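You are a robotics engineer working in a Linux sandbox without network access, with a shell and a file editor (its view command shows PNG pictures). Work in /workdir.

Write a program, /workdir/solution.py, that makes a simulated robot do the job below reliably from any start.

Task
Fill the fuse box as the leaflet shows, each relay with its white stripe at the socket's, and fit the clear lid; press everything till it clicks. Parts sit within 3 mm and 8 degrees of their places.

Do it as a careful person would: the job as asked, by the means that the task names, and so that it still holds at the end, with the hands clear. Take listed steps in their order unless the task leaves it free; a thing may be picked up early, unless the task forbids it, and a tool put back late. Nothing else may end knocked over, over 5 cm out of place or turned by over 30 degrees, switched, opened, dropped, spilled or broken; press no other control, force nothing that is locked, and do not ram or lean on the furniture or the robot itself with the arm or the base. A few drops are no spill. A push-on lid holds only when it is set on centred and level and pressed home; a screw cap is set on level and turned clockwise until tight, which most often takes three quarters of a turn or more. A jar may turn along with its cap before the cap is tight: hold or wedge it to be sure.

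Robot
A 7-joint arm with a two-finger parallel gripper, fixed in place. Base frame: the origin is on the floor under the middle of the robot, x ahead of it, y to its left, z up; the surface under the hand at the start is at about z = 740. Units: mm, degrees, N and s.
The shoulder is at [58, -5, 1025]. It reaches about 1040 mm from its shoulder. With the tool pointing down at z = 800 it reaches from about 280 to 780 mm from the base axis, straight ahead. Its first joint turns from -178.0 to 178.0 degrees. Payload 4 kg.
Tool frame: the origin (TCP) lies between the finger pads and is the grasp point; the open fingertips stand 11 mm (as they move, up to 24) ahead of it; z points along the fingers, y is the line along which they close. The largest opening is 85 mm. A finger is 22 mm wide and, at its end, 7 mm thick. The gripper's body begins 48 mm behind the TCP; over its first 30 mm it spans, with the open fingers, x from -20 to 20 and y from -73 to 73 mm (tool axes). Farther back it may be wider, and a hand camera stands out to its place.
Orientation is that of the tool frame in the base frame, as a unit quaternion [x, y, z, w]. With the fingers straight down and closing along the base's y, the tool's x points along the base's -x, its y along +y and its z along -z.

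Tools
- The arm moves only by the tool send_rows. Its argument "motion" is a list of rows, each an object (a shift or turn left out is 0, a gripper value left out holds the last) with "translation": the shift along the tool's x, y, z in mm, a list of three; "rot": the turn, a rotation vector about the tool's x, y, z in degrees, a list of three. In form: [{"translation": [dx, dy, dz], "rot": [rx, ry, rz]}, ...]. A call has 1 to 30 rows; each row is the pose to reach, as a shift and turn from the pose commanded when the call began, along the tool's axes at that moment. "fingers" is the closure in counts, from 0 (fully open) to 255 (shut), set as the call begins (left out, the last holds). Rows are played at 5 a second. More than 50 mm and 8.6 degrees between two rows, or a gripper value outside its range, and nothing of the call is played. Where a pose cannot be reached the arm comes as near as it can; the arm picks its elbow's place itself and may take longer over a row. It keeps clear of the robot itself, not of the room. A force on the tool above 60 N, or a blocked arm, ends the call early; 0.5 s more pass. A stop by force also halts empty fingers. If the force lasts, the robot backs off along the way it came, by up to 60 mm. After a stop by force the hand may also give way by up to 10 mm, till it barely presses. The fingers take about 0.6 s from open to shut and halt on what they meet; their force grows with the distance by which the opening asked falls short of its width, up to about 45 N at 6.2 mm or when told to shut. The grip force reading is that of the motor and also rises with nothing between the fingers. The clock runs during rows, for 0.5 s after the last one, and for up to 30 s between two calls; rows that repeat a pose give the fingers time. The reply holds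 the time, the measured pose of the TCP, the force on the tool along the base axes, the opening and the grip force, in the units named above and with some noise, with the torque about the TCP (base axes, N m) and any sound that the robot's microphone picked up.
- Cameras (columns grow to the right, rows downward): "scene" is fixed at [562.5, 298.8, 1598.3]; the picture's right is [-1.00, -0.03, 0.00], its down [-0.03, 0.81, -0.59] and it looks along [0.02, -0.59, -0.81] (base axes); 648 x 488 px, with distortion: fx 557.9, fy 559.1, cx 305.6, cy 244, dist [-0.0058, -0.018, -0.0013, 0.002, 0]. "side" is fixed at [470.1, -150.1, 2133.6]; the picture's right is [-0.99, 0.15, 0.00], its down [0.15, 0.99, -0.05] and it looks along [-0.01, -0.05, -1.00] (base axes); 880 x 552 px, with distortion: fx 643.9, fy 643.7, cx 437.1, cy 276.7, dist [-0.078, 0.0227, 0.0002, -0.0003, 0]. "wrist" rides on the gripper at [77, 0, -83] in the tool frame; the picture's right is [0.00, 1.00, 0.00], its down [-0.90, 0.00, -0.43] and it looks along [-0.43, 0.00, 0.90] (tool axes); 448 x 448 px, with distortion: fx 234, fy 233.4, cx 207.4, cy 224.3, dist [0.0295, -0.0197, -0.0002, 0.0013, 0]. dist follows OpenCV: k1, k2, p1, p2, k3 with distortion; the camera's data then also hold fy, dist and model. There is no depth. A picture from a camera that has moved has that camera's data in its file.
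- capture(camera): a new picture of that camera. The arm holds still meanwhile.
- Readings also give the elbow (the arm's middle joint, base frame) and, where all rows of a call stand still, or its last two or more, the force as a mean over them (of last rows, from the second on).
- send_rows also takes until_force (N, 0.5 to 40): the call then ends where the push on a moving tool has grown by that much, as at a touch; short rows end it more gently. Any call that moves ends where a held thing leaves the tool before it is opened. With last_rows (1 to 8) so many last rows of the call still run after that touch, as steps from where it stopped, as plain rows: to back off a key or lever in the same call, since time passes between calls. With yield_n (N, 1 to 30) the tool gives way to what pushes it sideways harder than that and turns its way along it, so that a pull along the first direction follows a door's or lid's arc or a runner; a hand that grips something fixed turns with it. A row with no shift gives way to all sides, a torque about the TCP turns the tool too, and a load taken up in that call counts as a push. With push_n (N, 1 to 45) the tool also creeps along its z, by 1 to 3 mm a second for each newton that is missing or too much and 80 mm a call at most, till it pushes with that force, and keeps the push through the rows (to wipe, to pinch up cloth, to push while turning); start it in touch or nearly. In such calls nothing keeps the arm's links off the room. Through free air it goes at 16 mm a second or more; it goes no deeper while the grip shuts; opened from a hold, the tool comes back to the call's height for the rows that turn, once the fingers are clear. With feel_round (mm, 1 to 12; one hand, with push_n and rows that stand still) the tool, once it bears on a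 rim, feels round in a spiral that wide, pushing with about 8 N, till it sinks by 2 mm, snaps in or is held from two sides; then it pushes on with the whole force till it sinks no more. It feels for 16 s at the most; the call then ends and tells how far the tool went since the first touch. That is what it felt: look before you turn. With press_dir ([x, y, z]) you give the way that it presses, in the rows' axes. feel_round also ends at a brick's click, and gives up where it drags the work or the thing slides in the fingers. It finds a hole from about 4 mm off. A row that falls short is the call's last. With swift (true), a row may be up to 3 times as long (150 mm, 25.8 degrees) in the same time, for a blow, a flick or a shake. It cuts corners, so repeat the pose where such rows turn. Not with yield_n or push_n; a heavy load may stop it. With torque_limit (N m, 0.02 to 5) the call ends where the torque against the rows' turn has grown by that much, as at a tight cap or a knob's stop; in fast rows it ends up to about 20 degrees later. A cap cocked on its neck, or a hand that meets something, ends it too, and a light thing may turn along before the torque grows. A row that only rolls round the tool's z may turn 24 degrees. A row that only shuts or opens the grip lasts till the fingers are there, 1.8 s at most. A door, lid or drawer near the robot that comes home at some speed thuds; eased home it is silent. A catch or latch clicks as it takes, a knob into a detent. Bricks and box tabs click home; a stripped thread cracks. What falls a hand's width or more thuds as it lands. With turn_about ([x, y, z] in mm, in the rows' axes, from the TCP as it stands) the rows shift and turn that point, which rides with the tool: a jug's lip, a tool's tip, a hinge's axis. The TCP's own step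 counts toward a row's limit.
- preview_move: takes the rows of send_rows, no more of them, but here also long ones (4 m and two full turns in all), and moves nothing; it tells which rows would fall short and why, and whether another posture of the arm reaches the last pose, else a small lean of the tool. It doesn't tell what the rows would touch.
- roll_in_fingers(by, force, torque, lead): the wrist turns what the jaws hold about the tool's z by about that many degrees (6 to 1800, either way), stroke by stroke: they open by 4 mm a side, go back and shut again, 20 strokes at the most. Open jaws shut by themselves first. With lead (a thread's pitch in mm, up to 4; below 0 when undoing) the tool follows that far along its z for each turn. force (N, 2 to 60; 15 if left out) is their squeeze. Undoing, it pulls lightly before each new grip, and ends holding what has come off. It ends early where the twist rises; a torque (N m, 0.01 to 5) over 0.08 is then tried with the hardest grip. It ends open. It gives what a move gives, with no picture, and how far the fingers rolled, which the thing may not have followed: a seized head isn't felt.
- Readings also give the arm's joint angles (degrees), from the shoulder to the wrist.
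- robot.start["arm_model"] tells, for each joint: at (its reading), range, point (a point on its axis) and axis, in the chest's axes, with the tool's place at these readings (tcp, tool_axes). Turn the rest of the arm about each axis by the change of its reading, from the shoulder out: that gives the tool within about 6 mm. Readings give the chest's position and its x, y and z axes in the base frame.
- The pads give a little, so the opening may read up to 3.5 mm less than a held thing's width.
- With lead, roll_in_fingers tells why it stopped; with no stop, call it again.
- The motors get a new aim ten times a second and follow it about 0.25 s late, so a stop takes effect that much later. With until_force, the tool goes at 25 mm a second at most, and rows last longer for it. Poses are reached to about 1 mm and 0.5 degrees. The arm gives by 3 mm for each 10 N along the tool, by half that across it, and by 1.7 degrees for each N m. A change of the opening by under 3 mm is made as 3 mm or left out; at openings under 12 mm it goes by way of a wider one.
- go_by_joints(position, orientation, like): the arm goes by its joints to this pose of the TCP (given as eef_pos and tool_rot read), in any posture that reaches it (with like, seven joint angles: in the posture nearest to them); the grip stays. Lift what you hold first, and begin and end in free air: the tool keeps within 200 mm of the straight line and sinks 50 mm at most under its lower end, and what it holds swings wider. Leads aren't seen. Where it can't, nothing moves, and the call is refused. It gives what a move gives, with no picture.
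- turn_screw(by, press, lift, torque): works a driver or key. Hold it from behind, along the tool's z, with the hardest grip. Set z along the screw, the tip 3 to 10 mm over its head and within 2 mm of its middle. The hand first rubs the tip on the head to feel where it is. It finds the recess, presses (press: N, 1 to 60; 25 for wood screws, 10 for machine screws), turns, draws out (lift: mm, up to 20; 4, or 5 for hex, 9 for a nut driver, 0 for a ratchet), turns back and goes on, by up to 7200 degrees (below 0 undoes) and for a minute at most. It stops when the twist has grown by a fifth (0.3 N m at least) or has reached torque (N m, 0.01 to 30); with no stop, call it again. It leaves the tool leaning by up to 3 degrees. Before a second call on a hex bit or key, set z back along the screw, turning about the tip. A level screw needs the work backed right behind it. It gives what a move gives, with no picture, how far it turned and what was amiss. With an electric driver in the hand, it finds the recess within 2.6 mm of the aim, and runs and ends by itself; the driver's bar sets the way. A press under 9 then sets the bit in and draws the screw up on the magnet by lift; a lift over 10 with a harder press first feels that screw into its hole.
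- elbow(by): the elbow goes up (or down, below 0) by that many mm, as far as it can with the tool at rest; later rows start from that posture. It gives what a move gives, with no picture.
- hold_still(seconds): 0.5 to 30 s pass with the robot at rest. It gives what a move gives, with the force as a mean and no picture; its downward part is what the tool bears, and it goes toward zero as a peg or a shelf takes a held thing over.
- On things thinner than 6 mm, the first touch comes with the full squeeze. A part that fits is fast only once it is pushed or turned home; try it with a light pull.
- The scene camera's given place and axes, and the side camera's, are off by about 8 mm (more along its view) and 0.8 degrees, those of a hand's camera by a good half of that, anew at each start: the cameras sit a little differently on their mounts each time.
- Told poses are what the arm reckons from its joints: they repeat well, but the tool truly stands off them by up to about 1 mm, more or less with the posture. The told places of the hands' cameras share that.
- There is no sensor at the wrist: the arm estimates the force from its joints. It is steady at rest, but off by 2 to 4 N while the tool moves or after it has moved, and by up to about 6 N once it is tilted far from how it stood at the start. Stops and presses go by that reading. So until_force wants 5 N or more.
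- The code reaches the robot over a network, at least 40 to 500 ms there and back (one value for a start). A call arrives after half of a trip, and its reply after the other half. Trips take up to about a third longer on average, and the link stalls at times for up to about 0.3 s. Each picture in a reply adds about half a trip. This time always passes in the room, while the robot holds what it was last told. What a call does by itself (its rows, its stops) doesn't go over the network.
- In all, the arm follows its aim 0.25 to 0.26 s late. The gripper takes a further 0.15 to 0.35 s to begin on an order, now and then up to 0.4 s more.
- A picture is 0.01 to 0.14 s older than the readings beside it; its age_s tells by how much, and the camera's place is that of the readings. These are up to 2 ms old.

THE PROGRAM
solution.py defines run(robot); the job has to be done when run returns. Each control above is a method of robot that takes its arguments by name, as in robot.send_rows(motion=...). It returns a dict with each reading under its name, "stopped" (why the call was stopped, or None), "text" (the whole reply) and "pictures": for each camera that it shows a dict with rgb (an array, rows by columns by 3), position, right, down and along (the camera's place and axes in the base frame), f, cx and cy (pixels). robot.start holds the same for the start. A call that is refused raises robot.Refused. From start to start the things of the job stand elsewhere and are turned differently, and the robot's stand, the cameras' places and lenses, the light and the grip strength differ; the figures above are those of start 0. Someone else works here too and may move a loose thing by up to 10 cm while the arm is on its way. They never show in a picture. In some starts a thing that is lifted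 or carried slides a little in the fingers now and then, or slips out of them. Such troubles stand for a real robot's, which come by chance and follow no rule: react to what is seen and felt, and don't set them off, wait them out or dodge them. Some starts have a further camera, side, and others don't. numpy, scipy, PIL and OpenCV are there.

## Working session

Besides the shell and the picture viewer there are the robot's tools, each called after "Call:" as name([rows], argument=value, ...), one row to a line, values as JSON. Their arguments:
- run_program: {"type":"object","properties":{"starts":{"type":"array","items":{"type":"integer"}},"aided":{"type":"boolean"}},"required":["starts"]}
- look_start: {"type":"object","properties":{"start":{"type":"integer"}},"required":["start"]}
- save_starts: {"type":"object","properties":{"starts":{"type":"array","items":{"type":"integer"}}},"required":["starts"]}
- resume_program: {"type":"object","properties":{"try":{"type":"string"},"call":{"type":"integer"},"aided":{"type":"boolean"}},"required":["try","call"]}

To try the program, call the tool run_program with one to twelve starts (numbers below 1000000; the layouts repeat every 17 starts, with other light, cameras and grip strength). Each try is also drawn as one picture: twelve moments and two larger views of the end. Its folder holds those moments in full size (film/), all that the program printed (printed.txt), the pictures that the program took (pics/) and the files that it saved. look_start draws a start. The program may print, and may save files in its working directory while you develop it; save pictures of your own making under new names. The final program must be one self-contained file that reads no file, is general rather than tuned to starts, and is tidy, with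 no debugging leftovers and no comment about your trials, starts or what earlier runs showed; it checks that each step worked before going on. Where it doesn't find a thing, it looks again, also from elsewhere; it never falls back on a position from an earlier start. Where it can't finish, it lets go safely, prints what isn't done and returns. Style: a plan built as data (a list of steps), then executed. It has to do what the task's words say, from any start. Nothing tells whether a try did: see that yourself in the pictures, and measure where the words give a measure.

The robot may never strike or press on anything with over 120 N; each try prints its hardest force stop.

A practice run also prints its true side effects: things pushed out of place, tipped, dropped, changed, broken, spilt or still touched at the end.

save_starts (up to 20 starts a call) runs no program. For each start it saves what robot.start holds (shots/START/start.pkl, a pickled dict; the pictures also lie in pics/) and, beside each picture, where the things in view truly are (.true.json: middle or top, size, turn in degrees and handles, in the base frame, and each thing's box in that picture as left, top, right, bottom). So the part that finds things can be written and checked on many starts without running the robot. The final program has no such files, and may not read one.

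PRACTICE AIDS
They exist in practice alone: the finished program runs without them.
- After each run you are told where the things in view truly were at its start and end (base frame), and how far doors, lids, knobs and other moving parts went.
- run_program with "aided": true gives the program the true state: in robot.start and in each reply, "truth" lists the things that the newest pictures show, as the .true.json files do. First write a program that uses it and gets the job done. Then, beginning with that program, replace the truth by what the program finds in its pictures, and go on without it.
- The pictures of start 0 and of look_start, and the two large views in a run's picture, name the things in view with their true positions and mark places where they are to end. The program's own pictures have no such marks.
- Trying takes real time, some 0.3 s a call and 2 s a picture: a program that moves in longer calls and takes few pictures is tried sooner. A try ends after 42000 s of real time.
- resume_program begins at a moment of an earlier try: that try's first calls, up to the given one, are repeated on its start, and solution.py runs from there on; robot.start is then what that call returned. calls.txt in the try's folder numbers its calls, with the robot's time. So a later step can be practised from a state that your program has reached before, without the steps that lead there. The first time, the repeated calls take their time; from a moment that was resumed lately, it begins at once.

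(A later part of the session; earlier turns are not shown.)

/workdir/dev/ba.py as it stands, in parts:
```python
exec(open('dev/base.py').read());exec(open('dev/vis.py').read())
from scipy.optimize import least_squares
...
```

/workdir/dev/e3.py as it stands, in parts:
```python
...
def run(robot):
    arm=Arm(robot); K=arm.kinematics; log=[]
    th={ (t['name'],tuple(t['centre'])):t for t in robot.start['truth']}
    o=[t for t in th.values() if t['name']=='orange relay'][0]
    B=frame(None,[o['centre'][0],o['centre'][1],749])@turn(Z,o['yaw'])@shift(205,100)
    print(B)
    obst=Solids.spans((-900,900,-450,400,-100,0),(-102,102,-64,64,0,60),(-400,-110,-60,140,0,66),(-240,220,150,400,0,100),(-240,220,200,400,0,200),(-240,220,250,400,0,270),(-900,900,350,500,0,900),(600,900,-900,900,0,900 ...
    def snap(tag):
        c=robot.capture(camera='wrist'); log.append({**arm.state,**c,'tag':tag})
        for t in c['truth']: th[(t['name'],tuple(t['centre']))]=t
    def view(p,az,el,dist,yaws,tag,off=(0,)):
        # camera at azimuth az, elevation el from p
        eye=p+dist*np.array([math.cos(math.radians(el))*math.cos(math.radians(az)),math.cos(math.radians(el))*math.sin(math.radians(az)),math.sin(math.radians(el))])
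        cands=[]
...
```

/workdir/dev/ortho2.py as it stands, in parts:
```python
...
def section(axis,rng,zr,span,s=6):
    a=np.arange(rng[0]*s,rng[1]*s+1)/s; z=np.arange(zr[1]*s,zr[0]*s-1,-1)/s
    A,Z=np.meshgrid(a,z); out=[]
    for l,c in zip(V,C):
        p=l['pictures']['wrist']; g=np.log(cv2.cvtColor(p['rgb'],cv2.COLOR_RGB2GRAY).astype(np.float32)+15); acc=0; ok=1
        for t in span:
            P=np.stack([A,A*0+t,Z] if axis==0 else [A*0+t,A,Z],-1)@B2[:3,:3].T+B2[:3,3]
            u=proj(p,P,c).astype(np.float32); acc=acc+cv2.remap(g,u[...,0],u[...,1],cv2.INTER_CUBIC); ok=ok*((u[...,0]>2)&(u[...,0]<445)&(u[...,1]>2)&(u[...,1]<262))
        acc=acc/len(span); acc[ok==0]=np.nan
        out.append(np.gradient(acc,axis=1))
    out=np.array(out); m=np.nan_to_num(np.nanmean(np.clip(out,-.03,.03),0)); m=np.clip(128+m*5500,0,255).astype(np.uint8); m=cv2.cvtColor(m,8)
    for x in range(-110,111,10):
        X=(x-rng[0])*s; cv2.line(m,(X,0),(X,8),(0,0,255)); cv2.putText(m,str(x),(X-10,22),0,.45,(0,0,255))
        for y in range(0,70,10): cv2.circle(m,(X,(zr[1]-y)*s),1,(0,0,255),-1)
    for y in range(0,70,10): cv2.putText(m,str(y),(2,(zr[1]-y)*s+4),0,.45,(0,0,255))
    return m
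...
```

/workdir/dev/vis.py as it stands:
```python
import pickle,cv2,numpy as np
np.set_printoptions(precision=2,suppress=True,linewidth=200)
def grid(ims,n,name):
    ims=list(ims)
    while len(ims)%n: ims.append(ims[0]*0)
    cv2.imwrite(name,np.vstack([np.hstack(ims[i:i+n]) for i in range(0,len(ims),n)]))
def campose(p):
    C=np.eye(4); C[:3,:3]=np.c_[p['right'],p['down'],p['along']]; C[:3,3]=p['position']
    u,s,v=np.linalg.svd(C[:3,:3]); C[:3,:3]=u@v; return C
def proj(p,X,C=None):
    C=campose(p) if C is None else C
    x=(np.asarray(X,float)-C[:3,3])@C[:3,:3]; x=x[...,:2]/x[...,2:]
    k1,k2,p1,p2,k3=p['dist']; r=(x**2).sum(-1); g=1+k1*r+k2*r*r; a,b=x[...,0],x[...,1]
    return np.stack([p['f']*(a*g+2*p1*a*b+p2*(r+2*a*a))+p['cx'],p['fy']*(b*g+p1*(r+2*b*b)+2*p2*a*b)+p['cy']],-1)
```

Call:
run_program(starts=[6,15,10], aided=true)

```text
start 6: the program ran to its end; ended at 192 s after 128 calls; force stops 0; side effects: none; picture: runs/006_start6/film.png
truly, at the start (base frame, mm): grey relay middle [711.0, -153.0, 767.0], turned -135.0 degrees; blue relay middle [507.0, -216.0, 758.0], turned 121.0 degrees; grey relay middle [792.0, -164.0, 763.0], turned -164.0 degrees; orange relay middle [669.0, -195.0, 767.0], turned -135.0 degrees; yellow fuse middle [317.0, -368.0, 746.0], turned -130.0 degrees; red fuse middle [529.0, -546.0, 755.0], turned -63.0 degrees; green fuse middle [300.0, -645.0, 747.0], turned 115.0 degrees; pink fuse middle [443.0, -446.0, 755.0], turned 168.0 degrees; green fuse middle [395.0, -493.0, 755.0], turned 104.0 degrees; blue fuse middle [298.0, -528.0, 755.0], turned -102.0 degrees; pink fuse middle [411.0, -571.0, 755.0], turned 171.0 degrees; clear lid middle [763.0, -293.0, 781.0], turned 126.0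 degrees
truly, at the end (base frame, mm): grey relay middle [711.0, -153.0, 767.0], turned -135.0 degrees; blue relay middle [507.0, -216.0, 758.0], turned 121.0 degrees; grey relay middle [792.0, -164.0, 763.0], turned -164.0 degrees; orange relay middle [669.0, -195.0, 767.0], turned -135.0 degrees; yellow fuse middle [317.0, -368.0, 746.0], turned -130.0 degrees; red fuse middle [529.0, -546.0, 755.0], turned -63.0 degrees; green fuse middle [300.0, -645.0, 747.0], turned 115.0 degrees; pink fuse middle [443.0, -446.0, 755.0], turned 168.0 degrees; green fuse middle [395.0, -493.0, 755.0], turned 104.0 degrees; blue fuse middle [298.0, -528.0, 755.0], turned -102.0 degrees; pink fuse middle [411.0, -571.0, 755.0], turned 171.0 degrees; clear lid middle [763.0, -293.0, 781.0], turned 126.0 degrees; white fuse middle [457.0, -556.0, 761.0], turned -135.0 degrees
.57 0.36] [-58.6  62.4  -6.4  45.2   5.6  72.5  19.8] [-56.  62.  -0.  45.   0.  73.  22.]
yellow fuse[317.0, -368.0, 746.0] t 142.6 [0.93 0.29] [-66.3  30.3 -15.8 118.3  53.   28.4  86.6] [-69.  30. -19. 119.  56.  30.  84.]
yellow fuse[317.0, -368.0, 746.0] t 145.9 [0.88 0.21] [-47.5  37.4  -0.3  98.8  29.9  39.8  89.8] [-47.  37.   0.  99.  30.  40.  90.]
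yellow fuse[317.0, -368.0, 746.0] t 151.2 [1.34 0.27] [-73.   38.1   2.2 103.1 -14.2  51.1  59.7] [-74.  38.  -0. 103. -13.  51.  58.]
green fuse[395.0, -493.0, 755.0] t 155.2 [0.46 0.2 ] [-72.6  41.9  -0.6 102.5 -34.2  35.6 104.6] [-72.  42.  -0. 102. -35.  36. 104.]
green fuse[395.0, -493.0, 755.0] t 157.2 [0.62 0.3 ] [-51.7  47.5  10.3  79.9 -12.7  38.7 100.7] [-57.  47.  -0.  80.  -1.  38.  92.]
green fuse[395.0, -493.0, 755.0] t 159.6 [0.21 0.28] [-73.1  51.9   4.3  77.  -30.2  51.8  98.8] [-75.  52.  -0.  77. -26.  50.  96.]
white fuse[457.0, -556.0, 761.0] t 161.2 [0.42 0.33] [-66.4  48.9   3.2  83.6 -30.5  46.1  95.3] [-68.  49.   0.  84. -28.  45.  93.]
white fuse[457.0, -556.0, 761.0] t 164.9 [0.34 0.13] [-54.5  55.4  -0.1  60.8   5.1  49.4  72. ] [-54.  55.  -0.  61.   5.  50.  72.]
white fuse[457.0, -556.0, 761.0] t 167.3 [1.08 0.1 ] [-68.1  57.6  -1.8  57.5  -7.9  59.7  61.5] [-67.  58.  -0.  57. -10.  60.  62.]
pink fuse[411.0, -571.0, 755.0] t 170.6 [0.28 0.16] [-73.2  48.2  -1.   86.9 -28.   42.6  94.6] [-72.  48.  -0.  87. -29.  43.  95.]
pink fuse[411.0, -571.0, 755.0] t 174.2 [1.1  0.19] [-58.5  54.2  -0.3  64.7   5.7  47.   71.5] [-58.  54.  -0.  65.   5.  47.  72.]
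pink fuse[411.0, -571.0, 755.0] t 176.5 [1.29 0.4 ] [-72.9  56.3  -2.5  61.7  -7.9  56.8  62.4] [-72.  56.  -0.  62. -10.  57.  63.]
blue fuse[298.0, -528.0, 755.0] t 180.5 [0.84 0.21] [-84.   40.7  -1.9 105.4 -34.   34.2 105.4] [-83.  41.  -0. 106. -36.  34. 107.]
blue fuse[298.0, -528.0, 755.0] t 182.6 [0.57 0.36] [-61.1  45.6  10.9  84.5 -13.8  35.9 102.1] [-67.  46.   0.  84.  -1.  36.  92.]
blue fuse[298.0, -528.0, 755.0] t 185.0 [0.93 0.11] [-84.1  50.2   3.3  80.9 -30.   49.6 100.3] [-86.  50.   0.  81. -27.  49.  98.]
green fuse[300.0, -645.0, 747.0] t 187.4 [0.71 0.31] [-72.7  48.5   8.8  80.4 -14.2  37.5 108.6] [-77.  48.   0.  80.  -3.  36. 100.]
green fuse[300.0, -645.0, 747.0] t 189.2 [0.52 0.23] [-66.   59.8  13.1  54.1 -14.9  52.3  99. ] [-71.  60.  -0.  54.  -0.  52.  92.]
green fuse[300.0, -645.0, 747.0] t 191.6 [0.48 0.15] [-80.9  58.5   9.4  63.5 -32.6  52.5  79.5] [-85.  59.   0.  63. -23.  51.  74.]

start 15: the program ran to its end; ended at 210 s after 125 calls; force stops 0; side effects: none; picture: runs/006_start15/film.png
truly, at the start (base frame, mm): grey relay middle [711.0, -223.0, 767.0], turned -135.0 degrees; blue relay middle [534.0, -322.0, 763.0], turned 141.0 degrees; grey relay middle [671.0, -146.0, 757.0], turned 135.0 degrees; orange relay middle [669.0, -266.0, 767.0], turned -135.0 degrees; yellow fuse middle [316.0, -515.0, 751.0], turned 78.0 degrees; red fuse middle [454.0, -567.0, 755.0], turned 102.0 degrees; green fuse middle [366.0, -643.0, 755.0], turned -34.0 degrees; pink fuse middle [403.0, -501.0, 755.0], turned 30.0 degrees; green fuse middle [363.0, -506.0, 755.0], turned -77.0 degrees; blue fuse middle [305.0, -556.0, 755.0], turned -31.0 degrees; pink fuse middle [401.0, -607.0, 755.0], turned 42.0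 degrees; clear lid middle [803.0, -344.0, 781.0], turned 70.0 degrees
truly, at the end (base frame, mm): grey relay middle [711.0, -223.0, 767.0], turned -135.0 degrees; blue relay middle [534.0, -322.0, 763.0], turned 141.0 degrees; grey relay middle [671.0, -146.0, 757.0], turned 135.0 degrees; orange relay middle [669.0, -266.0, 767.0], turned -135.0 degrees; yellow fuse middle [316.0, -515.0, 751.0], turned 78.0 degrees; red fuse middle [454.0, -567.0, 755.0], turned 102.0 degrees; green fuse middle [366.0, -643.0, 755.0], turned -34.0 degrees; pink fuse middle [403.0, -501.0, 755.0], turned 30.0 degrees; green fuse middle [363.0, -506.0, 755.0], turned -77.0 degrees; blue fuse middle [305.0, -556.0, 755.0], turned -31.0 degrees; pink fuse middle [401.0, -607.0, 755.0], turned 42.0 degrees; clear lid middle [803.0, -344.0, 781.0], turned 70.0 degrees; white fuse middle [457.0, -626.0, 761.0], turned -135.0 degrees; fuse box board middle [584.0, -471.0, 744.0], turned -135.0 degrees; engine fuse box middle [595.0, -482.0, 777.0], turned -135.0 degrees
.61 0.34] [-68.9  59.1  -2.2  55.5  -7.4  60.2  61.2] [-68.  59.  -0.  55. -10.  61.  62.]
green fuse[363.0, -506.0, 755.0] t 151.3 [0.61 0.23] [-75.   41.5   1.1 103.5 -36.4  35.9 106.6] [-76.  41.  -0. 104. -35.  35. 105.]
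green fuse[363.0, -506.0, 755.0] t 155.4 [1.27 0.31] [-54.3  46.8  11.7  81.9 -14.8  37.5 102.6] [-61.  47.  -0.  81.  -1.  37.  92.]
green fuse[363.0, -506.0, 755.0] t 158.5 [1.39 0.41] [-72.8  47.4   8.1  87.4 -36.7  42.6  90.4] [-77.  47.  -0.  87. -29.  40.  85.]
white fuse[457.0, -626.0, 761.0] t 160.9 [1.26 0.3 ] [-71.2  52.3  -0.7  82.7 -43.6  36.8  92. ] [-71.  52.  -0.  83. -45.  37.  93.]
white fuse[457.0, -626.0, 761.0] t 166.4 [1.1  0.19] [-57.8  65.1  -0.3  39.    4.4  61.4  73.6] [-57.  65.  -0.  39.   4.  62.  73.]
white fuse[457.0, -626.0, 761.0] t 169.5 [0.73 0.41] [-69.8  67.6  -2.   34.9  -6.3  71.9  58.1] [-69.  68.  -0.  34.  -9.  72.  59.]
yellow fuse[316.0, -515.0, 751.0] t 174.2 [0.74 0.32] [-72.2  42.8  -8.2  88.6  19.5  45.1 109.5] [-67.  42.  -0.  89.  12.  44. 115.]
yellow fuse[316.0, -515.0, 751.0] t 177.1 [0.64 0.33] [-68.1  51.8  -6.   69.6   5.6  59.1  87.8] [-65.  51.  -0.  70.   0.  59.  92.]
yellow fuse[316.0, -515.0, 751.0] t 180.2 [0.63 0.41] [-80.7  46.   -2.4  86.4 -10.6  43.   68.2] [-79.  46.  -0.  86. -13.  44.  69.]
pink fuse[401.0, -607.0, 755.0] t 182.8 [0.15 0.28] [-78.4  48.  -10.3  88.6 -16.   33.7  69.3] [-72.  47.   0.  89. -29.  36.  79.]
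pink fuse[401.0, -607.0, 755.0] t 185.4 [0.72 0.32] [-55.2  55.8   8.   61.    1.7  50.5  57.1] [-59.  56.   0.  61.  10.  51.  52.]
pink fuse[401.0, -607.0, 755.0] t 188.3 [0.66 0.31] [-69.6  56.7   4.6  60.7 -12.4  56.   47.7] [-72.  57.  -0.  61.  -8.  55.  45.]
blue fuse[305.0, -556.0, 755.0] t 193.7 [0.26 0.2 ] [-71.7  39.7   6.1  98.4 -14.   27.8 111.2] [-70.  40.   8.  98. -16.  28. 113.]
blue fuse[305.0, -556.0, 755.0] t 196.2 [1.44 0.42] [-62.5  48.8   9.8  77.2 -12.   40.2 100.5] [-68.  49.  -0.  77.  -1.  39.  92.]
blue fuse[305.0, -556.0, 755.0] t 199.5 [0.59 0.46] [-83.3  52.9   4.   74.6 -29.6  52.3  97.5] [-85.  53.  -0.  74. -25.  52.  95.]
green fuse[366.0, -643.0, 755.0] t 201.8 [0.52 0.24] [-75.9  52.2   3.2  77.1 -29.4  48.6  92.7] [-78.  52.   0.  77. -26.  48.  90.]
green fuse[366.0, -643.0, 755.0] t 206.4 [0.27 0.3 ] [-64.6  60.2  -0.3  51.1   5.   54.3  72.3] [-64.  60.  -0.  51.   5.  54.  73.]
green fuse[366.0, -643.0, 755.0] t 209.5 [0.91 0.67] [-77.6  62.9  -2.   46.8  -7.   65.4  60.3] [-77.  62.  -0.  48.  -9.  65.  61.]

start 10: the program ran to its end; ended at 180 s after 124 calls; force stops 0; side effects: none; picture: runs/006_start10/film.png
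truly, at the start (base frame, mm): grey relay middle [641.0, -153.0, 767.0], turned -135.0 degrees; blue relay middle [513.0, -155.0, 754.0], turned -104.0 degrees; grey relay middle [640.0, -41.0, 754.0], turned -82.0 degrees; orange relay middle [598.0, -195.0, 767.0], turned -135.0 degrees; yellow fuse middle [293.0, -555.0, 755.0], turned 32.0 degrees; red fuse middle [421.0, -520.0, 761.0], turned -135.0 degrees; green fuse middle [299.0, -624.0, 755.0], turned -168.0 degrees; pink fuse middle [308.0, -384.0, 751.0], turned 53.0 degrees; green fuse middle [303.0, -439.0, 755.0], turned 110.0 degrees; blue fuse middle [179.0, -523.0, 753.0], turned 82.0 degrees; pink fuse middle [338.0, -540.0, 755.0], turned -57.0 degrees; clear lid middle [745.0, -246.0, 781.0], turned -34.0 degrees; white fuse middle [386.0, -556.0, 761.0], turned -135.0 degrees; engine fuse box middle [524.0, -411.0, 777.0], turned -135.0 degrees; fuse box board middle [513.0, -400.0, 744.0], turned -135.0 degrees
truly, at the end (base frame, mm): grey relay middle [641.0, -153.0, 767.0], turned -135.0 degrees; blue relay middle [513.0, -155.0, 754.0], turned -104.0 degrees; grey relay middle [640.0, -41.0, 754.0], turned -82.0 degrees; orange relay middle [598.0, -195.0, 767.0], turned -135.0 degrees; yellow fuse middle [293.0, -555.0, 755.0], turned 32.0 degrees; red fuse middle [421.0, -520.0, 761.0], turned -135.0 degrees; green fuse middle [299.0, -624.0, 755.0], turned -168.0 degrees; pink fuse middle [308.0, -384.0, 751.0], turned 53.0 degrees; green fuse middle [303.0, -439.0, 755.0], turned 110.0 degrees; blue fuse middle [179.0, -523.0, 753.0], turned 82.0 degrees; pink fuse middle [338.0, -540.0, 755.0], turned -57.0 degrees; clear lid middle [745.0, -246.0, 781.0], turned -34.0 degrees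; white fuse middle [386.0, -556.0, 761.0], turned -135.0 degrees
4 [1.41 0.32] [-61.7  53.2  -1.6  61.8   2.6  74.8   4.6] [-61.  53.  -0.  62.   1.  75.   5.]
green fuse[303.0, -439.0, 755.0] t 132.9 [0.71 0.21] [-92.5  35.1 -33.2 115.9  57.5  26.4  61.7] [-94.  35. -36. 117.  59.  27.  60.]
green fuse[303.0, -439.0, 755.0] t 137.1 [0.09 0.2 ] [-58.4  36.9  -0.2 100.4  21.7  29.6  70.8] [-58.  37.  -0. 100.  21.  30.  71.]
green fuse[303.0, -439.0, 755.0] t 139.9 [0.4 0.4] [-80.1  37.   -4.6 106.1  -9.2  30.3  53.1] [-77.  37.  -0. 106. -14.  31.  57.]
white fuse[386.0, -556.0, 761.0] t 143.5 [0.49 0.36] [-73.3  42.2  -0.9  99.6 -32.2  31.7  84.7] [-72.  42.  -0. 100. -34.  31.  86.]
white fuse[386.0, -556.0, 761.0] t 145.7 [0.73 0.6 ] [-52.7  50.4  13.1  72.8  -8.8  42.8  81.1] [-59.  50.  -0.  72.   6.  44.  71.]
white fuse[386.0, -556.0, 761.0] t 148.2 [1.1  0.48] [-67.9  52.6  11.2  69.  -21.2  55.8  70.9] [-73.  53.  -0.  69. -11.  54.  65.]
pink fuse[338.0, -540.0, 755.0] t 150.2 [0.5 0.1] [-81.1  43.   -3.5 100.1 -30.1  35.8 100.4] [-79.  43.  -0. 100. -34.  37. 103.]
pink fuse[338.0, -540.0, 755.0] t 152.3 [0.62 0.21] [-60.6  48.7   7.2  76.9  -9.3  40.   98.2] [-64.  49.   0.  77.  -1.  39.  92.]
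pink fuse[338.0, -540.0, 755.0] t 154.7 [0.41 0.23] [-78.5  49.1   3.8  83.5 -31.6  42.4  85.9] [-80.  49.  -0.  83. -27.  41.  82.]
yellow fuse[293.0, -555.0, 755.0] t 156.6 [0.38 0.52] [-85.7  42.3  -3.4 101.7 -31.1  34.7 101.3] [-83.  42.   0. 101. -34.  36. 104.]
yellow fuse[293.0, -555.0, 755.0] t 159.8 [0.59 0.35] [-65.1  47.9   7.3  78.8  -9.9  38.7  98.8] [-69.  48.  -0.  78.  -1.  39.  92.]
yellow fuse[293.0, -555.0, 755.0] t 162.5 [0.84 0.34] [-82.9  48.5   4.   84.8 -32.2  42.   86.7] [-85.  49.  -0.  85. -28.  41.  83.]
green fuse[299.0, -624.0, 755.0] t 164.1 [0.44 0.48] [-82.9  48.1   0.4  87.  -28.9  43.3  94.7] [-83.  48.  -0.  87. -29.  43.  95.]
green fuse[299.0, -624.0, 755.0] t 167.9 [0.53 0.15] [-69.1  53.8   0.1  65.4   5.1  46.5  72. ] [-69.  54.   0.  65.   5.  46.  72.]
green fuse[299.0, -624.0, 755.0] t 170.3 [0.64 0.28] [-82.9  56.   -1.6  62.4  -8.3  56.6  62.2] [-82.  56.  -0.  62. -10.  57.  63.]
blue fuse[179.0, -523.0, 753.0] t 174.0 [0.72 0.14] [-86.1  38.7  -7.4  97.   20.   40.8 108.6] [-81.  38.   0.  97.  13.  40. 114.]
blue fuse[179.0, -523.0, 753.0] t 176.0 [0.5  0.19] [-71.   45.9  -0.9  78.9  25.3  49.8  97.5] [-70.  46.  -0.  79.  24.  50.  98.]
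blue fuse[179.0, -523.0, 753.0] t 180.0 [0.58 0.41] [-95.4  42.1  -2.6  94.5 -10.7  39.1  69.6] [-94.  42.  -0.  94. -14.  39.  72.]
```

```bash
cd /workdir; grep -h -E "trouble|no view|fine" runs/006*/printed.txt
```

```text
fine [ 0.04 -0.01  0.07] [-0.31 -0.05  0.12]
fine [ 0.04 -0.11 -0.33] [ 0.01 -0.02 -0.28]
fine [-0.06 -0.61  0.37] [0.13 0.22 0.21]
fine [-0.06  0.89 -0.23] [-0.29 -0.05  0.01]
fine [-0.96 -0.31 -0.13] [-0.15  0.21  0.39]
fine [0.54 0.19 0.27] [ 0.09  0.21 -0.15]
fine [ 0.04  0.09 -0.13] [-0.12 -0.27 -0.19]
fine [-0.06  0.09 -0.33] [-0.12 -0.27 -0.19]
fine [-0.26  0.09  0.27] [ 0.   -0.15  0.31]
fine [ 0.14 -0.11 -0.03] [ 0.09  0.21 -0.15]
fine [0.34 0.39 0.17] [ 0.09  0.21 -0.15]
fine [-0.56 -0.21  0.37] [ 0.01 -0.26  0.31]
```

```bash
cd /workdir; mkdir -p data; for s in 6 15 10; do cp runs/006_start$s/log.pkl data/$s.pkl; done; cat > dev/crops.py <<'EOF'
exec(open('dev/vis.py').read())
import sys
ims=[]
for s in sys.argv[2:]:
    B,th,L=pickle.load(open(f'data/{s}.pkl','rb'))
    for l in L:
        if sys.argv[1] in l['tag'] and '[' in l['tag']:
            c=eval(l['tag'][l['tag'].index('['):]); p=l['pictures']['wrist']; u=proj(p,c)
            r=120 if 'lid' in l['tag'] else 50 if 'relay' in l['tag'] else 36
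            im=cv2.getRectSubPix(p['rgb'][:,:,::-1].copy(),(2*r,2*r),(round(u[0])+.5,round(u[1])+.5)); n=400 if r>100 else 210
            ims.append(cv2.resize(im,(n,n),interpolation=cv2.INTER_CUBIC))
grid(ims,3 if r>100 else 9,'v/a.png')
EOF
python3 dev/crops.py relay 6 15 10; cp v/a.png v/b.png; python3 dev/crops.py fuse 6 15 10
sed -i "s/^        print(tag,'t'.*$//" dev/e3.py; sed -i "/print('fine'/s/.*/            pass/" dev/e3.py; sed -i "s/^    print(B)$//" dev/e3.py; cat src/a_geometry.py src/c_arm.py dev/e3.py > solution.py
```

```text
(no output)
```

View /workdir/v/b.png

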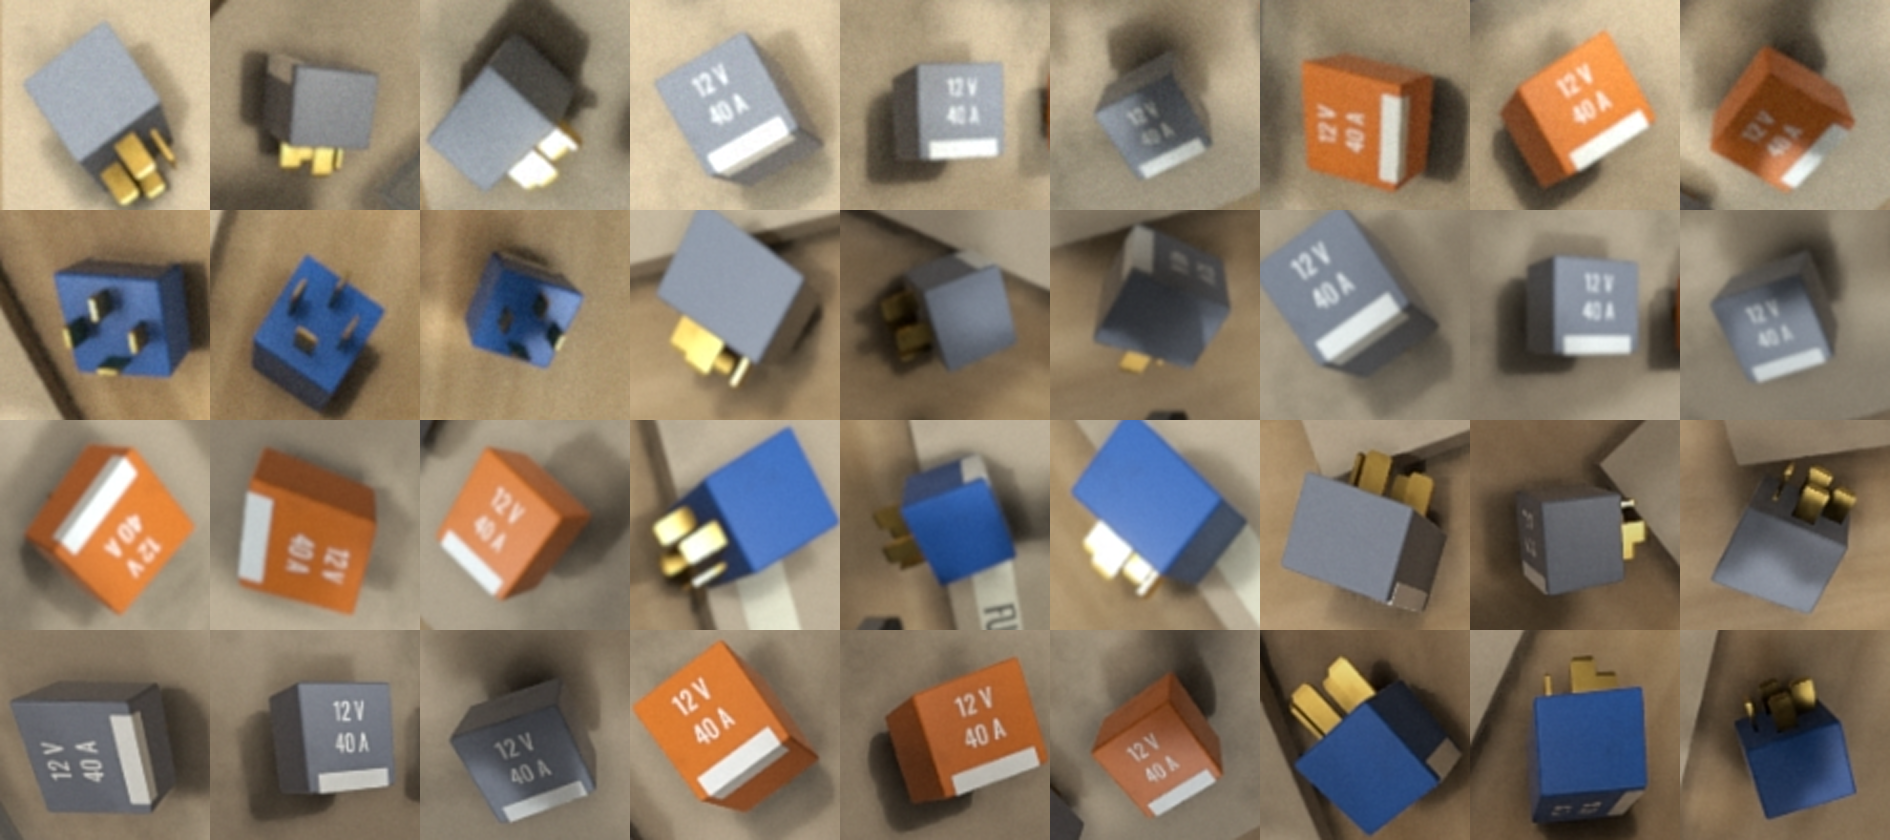

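View /workdir/v/a.png

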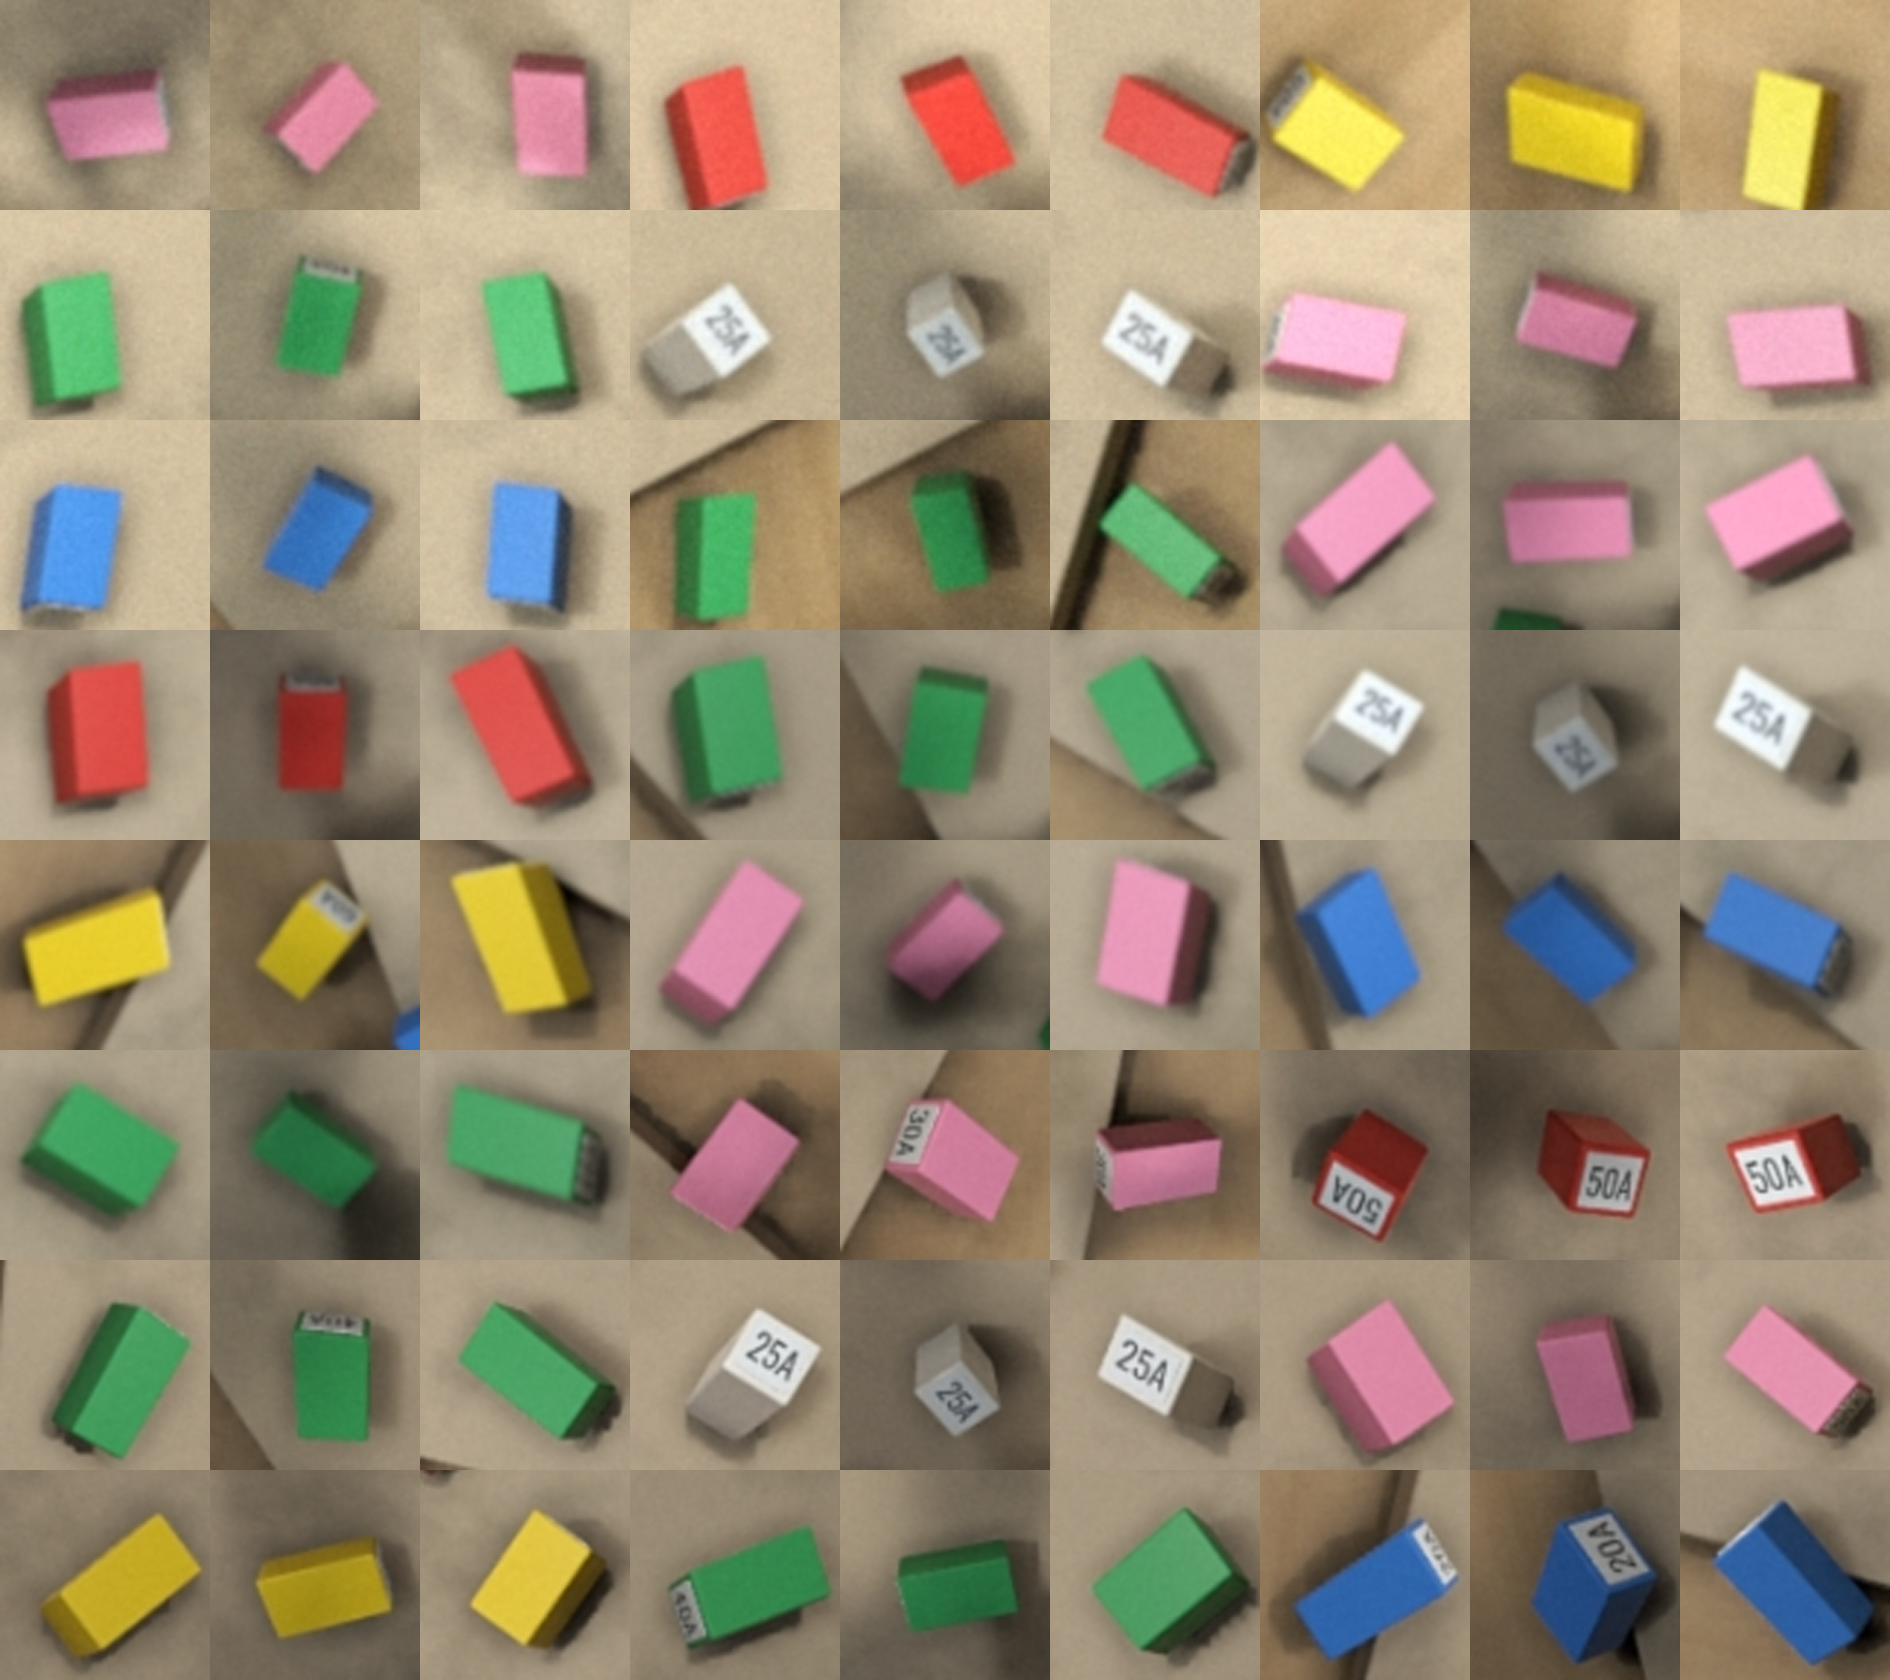

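Call:
run_program(starts=[5,13,11,14], aided=true)

```text
start 5: the program ran to its end; ended at 172 s after 122 calls; force stops 0; side effects: none; picture: runs/007_start5/film.png
truly, at the start (base frame, mm): grey relay middle [641.0, -153.0, 767.0], turned -135.0 degrees; blue relay middle [490.0, -194.0, 758.0], turned 150.0 degrees; grey relay middle [691.0, -92.0, 763.0], turned 18.0 degrees; orange relay middle [598.0, -195.0, 767.0], turned -135.0 degrees; yellow fuse middle [270.0, -492.0, 755.0], turned 96.0 degrees; red fuse middle [454.0, -528.0, 755.0], turned -115.0 degrees; green fuse middle [272.0, -572.0, 755.0], turned -129.0 degrees; pink fuse middle [288.0, -424.0, 755.0], turned -86.0 degrees; green fuse middle [304.0, -501.0, 755.0], turned 124.0 degrees; blue fuse middle [184.0, -497.0, 746.0], turned 124.0 degrees; pink fuse middle [318.0, -569.0, 755.0], turned -56.0 degrees; clear lid middle [737.0, -241.0, 781.0], turned -5.0 degrees; engine fuse box middle [524.0, -411.0, 777.0], turned -135.0 degrees; fuse box board middle [513.0, -400.0, 744.0], turned -135.0 degrees; white fuse middle [386.0, -556.0, 761.0], turned -135.0 degrees
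truly, at the end (base frame, mm): grey relay middle [641.0, -153.0, 767.0], turned -135.0 degrees; blue relay middle [490.0, -194.0, 758.0], turned 150.0 degrees; grey relay middle [691.0, -92.0, 763.0], turned 18.0 degrees; orange relay middle [598.0, -195.0, 767.0], turned -135.0 degrees; yellow fuse middle [270.0, -492.0, 755.0], turned 96.0 degrees; red fuse middle [454.0, -528.0, 755.0], turned -115.0 degrees; green fuse middle [272.0, -572.0, 755.0], turned -129.0 degrees; pink fuse middle [288.0, -424.0, 755.0], turned -86.0 degrees; green fuse middle [304.0, -501.0, 755.0], turned 124.0 degrees; blue fuse middle [184.0, -497.0, 746.0], turned 124.0 degrees; pink fuse middle [318.0, -569.0, 755.0], turned -56.0 degrees; clear lid middle [737.0, -241.0, 781.0], turned -5.0 degrees; white fuse middle [386.0, -556.0, 761.0], turned -135.0 degrees

start 13: the program ran to its end; ended at 183 s after 113 calls; force stops 0; side effects: none; picture: runs/007_start13/film.png
truly, at the start (base frame, mm): grey relay middle [676.0, -118.0, 767.0], turned -135.0 degrees; blue relay middle [577.0, -173.0, 763.0], turned 47.0 degrees; grey relay middle [800.0, -75.0, 754.0], turned 138.0 degrees; orange relay middle [634.0, -160.0, 767.0], turned -135.0 degrees; yellow fuse middle [323.0, -469.0, 755.0], turned -10.0 degrees; red fuse middle [434.0, -494.0, 755.0], turned -19.0 degrees; green fuse middle [365.0, -638.0, 755.0], turned -151.0 degrees; pink fuse middle [383.0, -386.0, 755.0], turned 142.0 degrees; green fuse middle [365.0, -464.0, 761.0], turned -135.0 degrees; blue fuse middle [284.0, -550.0, 755.0], turned -34.0 degrees; pink fuse middle [351.0, -554.0, 755.0], turned -47.0 degrees; clear lid middle [747.0, -231.0, 781.0], turned -135.0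 degrees; engine fuse box middle [559.0, -376.0, 777.0], turned -135.0 degrees; fuse box board middle [549.0, -365.0, 744.0], turned -135.0 degrees
truly, at the end (base frame, mm): grey relay middle [676.0, -118.0, 767.0], turned -135.0 degrees; blue relay middle [577.0, -173.0, 763.0], turned 47.0 degrees; grey relay middle [800.0, -75.0, 754.0], turned 138.0 degrees; orange relay middle [634.0, -160.0, 767.0], turned -135.0 degrees; yellow fuse middle [323.0, -469.0, 755.0], turned -10.0 degrees; red fuse middle [434.0, -494.0, 755.0], turned -19.0 degrees; green fuse middle [365.0, -638.0, 755.0], turned -151.0 degrees; pink fuse middle [383.0, -386.0, 755.0], turned 142.0 degrees; green fuse middle [365.0, -464.0, 761.0], turned -135.0 degrees; blue fuse middle [284.0, -550.0, 755.0], turned -34.0 degrees; pink fuse middle [351.0, -554.0, 755.0], turned -47.0 degrees; clear lid middle [747.0, -231.0, 781.0], turned -135.0 degrees; white fuse middle [421.0, -521.0, 761.0], turned -135.0 degrees; engine fuse box middle [559.0, -376.0, 777.0], turned -135.0 degrees; fuse box board middle [549.0, -365.0, 744.0], turned -135.0 degrees
no view grey relay[800.0, -75.0, 754.0]
no view grey relay[800.0, -75.0, 754.0]
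no view grey relay[800.0, -75.0, 754.0]

start 11: the program ran to its end; ended at 224 s after 126 calls; force stops 0; side effects: none; picture: runs/007_start11/film.png
truly, at the start (base frame, mm): grey relay middle [711.0, -82.0, 767.0], turned -135.0 degrees; blue relay middle [521.0, -160.0, 756.0], turned 128.0 degrees; grey relay middle [761.0, -67.0, 763.0], turned -73.0 degrees; orange relay middle [669.0, -125.0, 767.0], turned -135.0 degrees; yellow fuse middle [330.0, -421.0, 755.0], turned -19.0 degrees; red fuse middle [511.0, -466.0, 755.0], turned -52.0 degrees; green fuse middle [349.0, -519.0, 755.0], turned 59.0 degrees; pink fuse middle [374.0, -371.0, 755.0], turned -85.0 degrees; green fuse middle [344.0, -385.0, 755.0], turned -113.0 degrees; blue fuse middle [305.0, -528.0, 755.0], turned -135.0 degrees; pink fuse middle [414.0, -492.0, 755.0], turned 81.0 degrees; clear lid middle [765.0, -221.0, 781.0], turned -130.0 degrees; white fuse middle [457.0, -485.0, 761.0], turned -135.0 degrees; engine fuse box middle [595.0, -340.0, 777.0], turned -135.0 degrees; fuse box board middle [584.0, -330.0, 744.0], turned -135.0 degrees
truly, at the end (base frame, mm): grey relay middle [711.0, -82.0, 767.0], turned -135.0 degrees; blue relay middle [521.0, -160.0, 756.0], turned 128.0 degrees; grey relay middle [761.0, -67.0, 763.0], turned -73.0 degrees; orange relay middle [669.0, -125.0, 767.0], turned -135.0 degrees; yellow fuse middle [330.0, -421.0, 755.0], turned -19.0 degrees; red fuse middle [511.0, -466.0, 755.0], turned -52.0 degrees; green fuse middle [349.0, -519.0, 755.0], turned 59.0 degrees; pink fuse middle [374.0, -371.0, 755.0], turned -85.0 degrees; green fuse middle [344.0, -385.0, 755.0], turned -113.0 degrees; blue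 fuse middle [305.0, -528.0, 755.0], turned -135.0 degrees; pink fuse middle [414.0, -492.0, 755.0], turned 81.0 degrees; clear lid middle [765.0, -221.0, 781.0], turned -130.0 degrees; white fuse middle [457.0, -485.0, 761.0], turned -135.0 degrees; fuse box board middle [584.0, -330.0, 744.0], turned -135.0 degrees; engine fuse box middle [595.0, -340.0, 777.0], turned -135.0 degrees

start 14: the program ran to its end; ended at 202 s after 118 calls; force stops 0; side effects: none; picture: runs/007_start14/film.png
truly, at the start (base frame, mm): grey relay middle [511.0, 445.0, 767.0], turned -90.0 degrees; blue relay middle [432.0, 257.0, 754.0], turned 3.0 degrees; grey relay middle [442.0, 511.0, 761.0], turned -180.0 degrees; orange relay middle [511.0, 385.0, 767.0], turned -90.0 degrees; yellow fuse middle [492.0, -39.0, 755.0], turned -50.0 degrees; red fuse middle [662.0, 39.0, 755.0], turned 173.0 degrees; green fuse middle [659.0, -110.0, 755.0], turned -63.0 degrees; pink fuse middle [559.0, 22.0, 755.0], turned 100.0 degrees; green fuse middle [536.0, -20.0, 761.0], turned -90.0 degrees; blue fuse middle [535.0, -135.0, 755.0], turned -134.0 degrees; pink fuse middle [579.0, -46.0, 755.0], turned -83.0 degrees; clear lid middle [630.0, 369.0, 781.0], turned 4.0 degrees
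truly, at the end (base frame, mm): grey relay middle [511.0, 445.0, 767.0], turned -90.0 degrees; blue relay middle [432.0, 257.0, 754.0], turned 3.0 degrees; grey relay middle [442.0, 511.0, 761.0], turned -180.0 degrees; orange relay middle [511.0, 385.0, 767.0], turned -90.0 degrees; yellow fuse middle [492.0, -39.0, 755.0], turned -50.0 degrees; red fuse middle [662.0, 39.0, 755.0], turned 173.0 degrees; green fuse middle [659.0, -110.0, 755.0], turned -63.0 degrees; pink fuse middle [559.0, 22.0, 755.0], turned 100.0 degrees; green fuse middle [536.0, -20.0, 761.0], turned -90.0 degrees; blue fuse middle [535.0, -135.0, 755.0], turned -134.0 degrees; pink fuse middle [579.0, -46.0, 755.0], turned -83.0 degrees; clear lid middle [630.0, 369.0, 781.0], turned 4.0 degrees; white fuse middle [616.0, -20.0, 761.0], turned -90.0 degrees; fuse box board middle [596.0, 180.0, 744.0], turned -90.0 degrees; engine fuse box middle [611.0, 180.0, 777.0], turned -90.0 degrees
```

```bash
cd /workdir; for s in 5 13 11 14; do cp runs/007_start$s/log.pkl data/$s.pkl; done; python3 - <<'EOF'
exec(open('dev/vis.py').read())
ims=[]
for s in [5,13,11]:
    B,th,L=pickle.load(open(f'data/{s}.pkl','rb'))
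    ims+=[l['pictures']['wrist']['rgb'][:330,:,::-1] for l in L if 'lid' in l['tag']][:2]
    S=[l['pictures']['wrist']['rgb'][:330,:,::-1] for l in L if 'survey' in l['tag']]
    ims+=[S[3],S[-1]]
grid(ims,4,'v/a.png')
EOF
```

```text
(no output)
```

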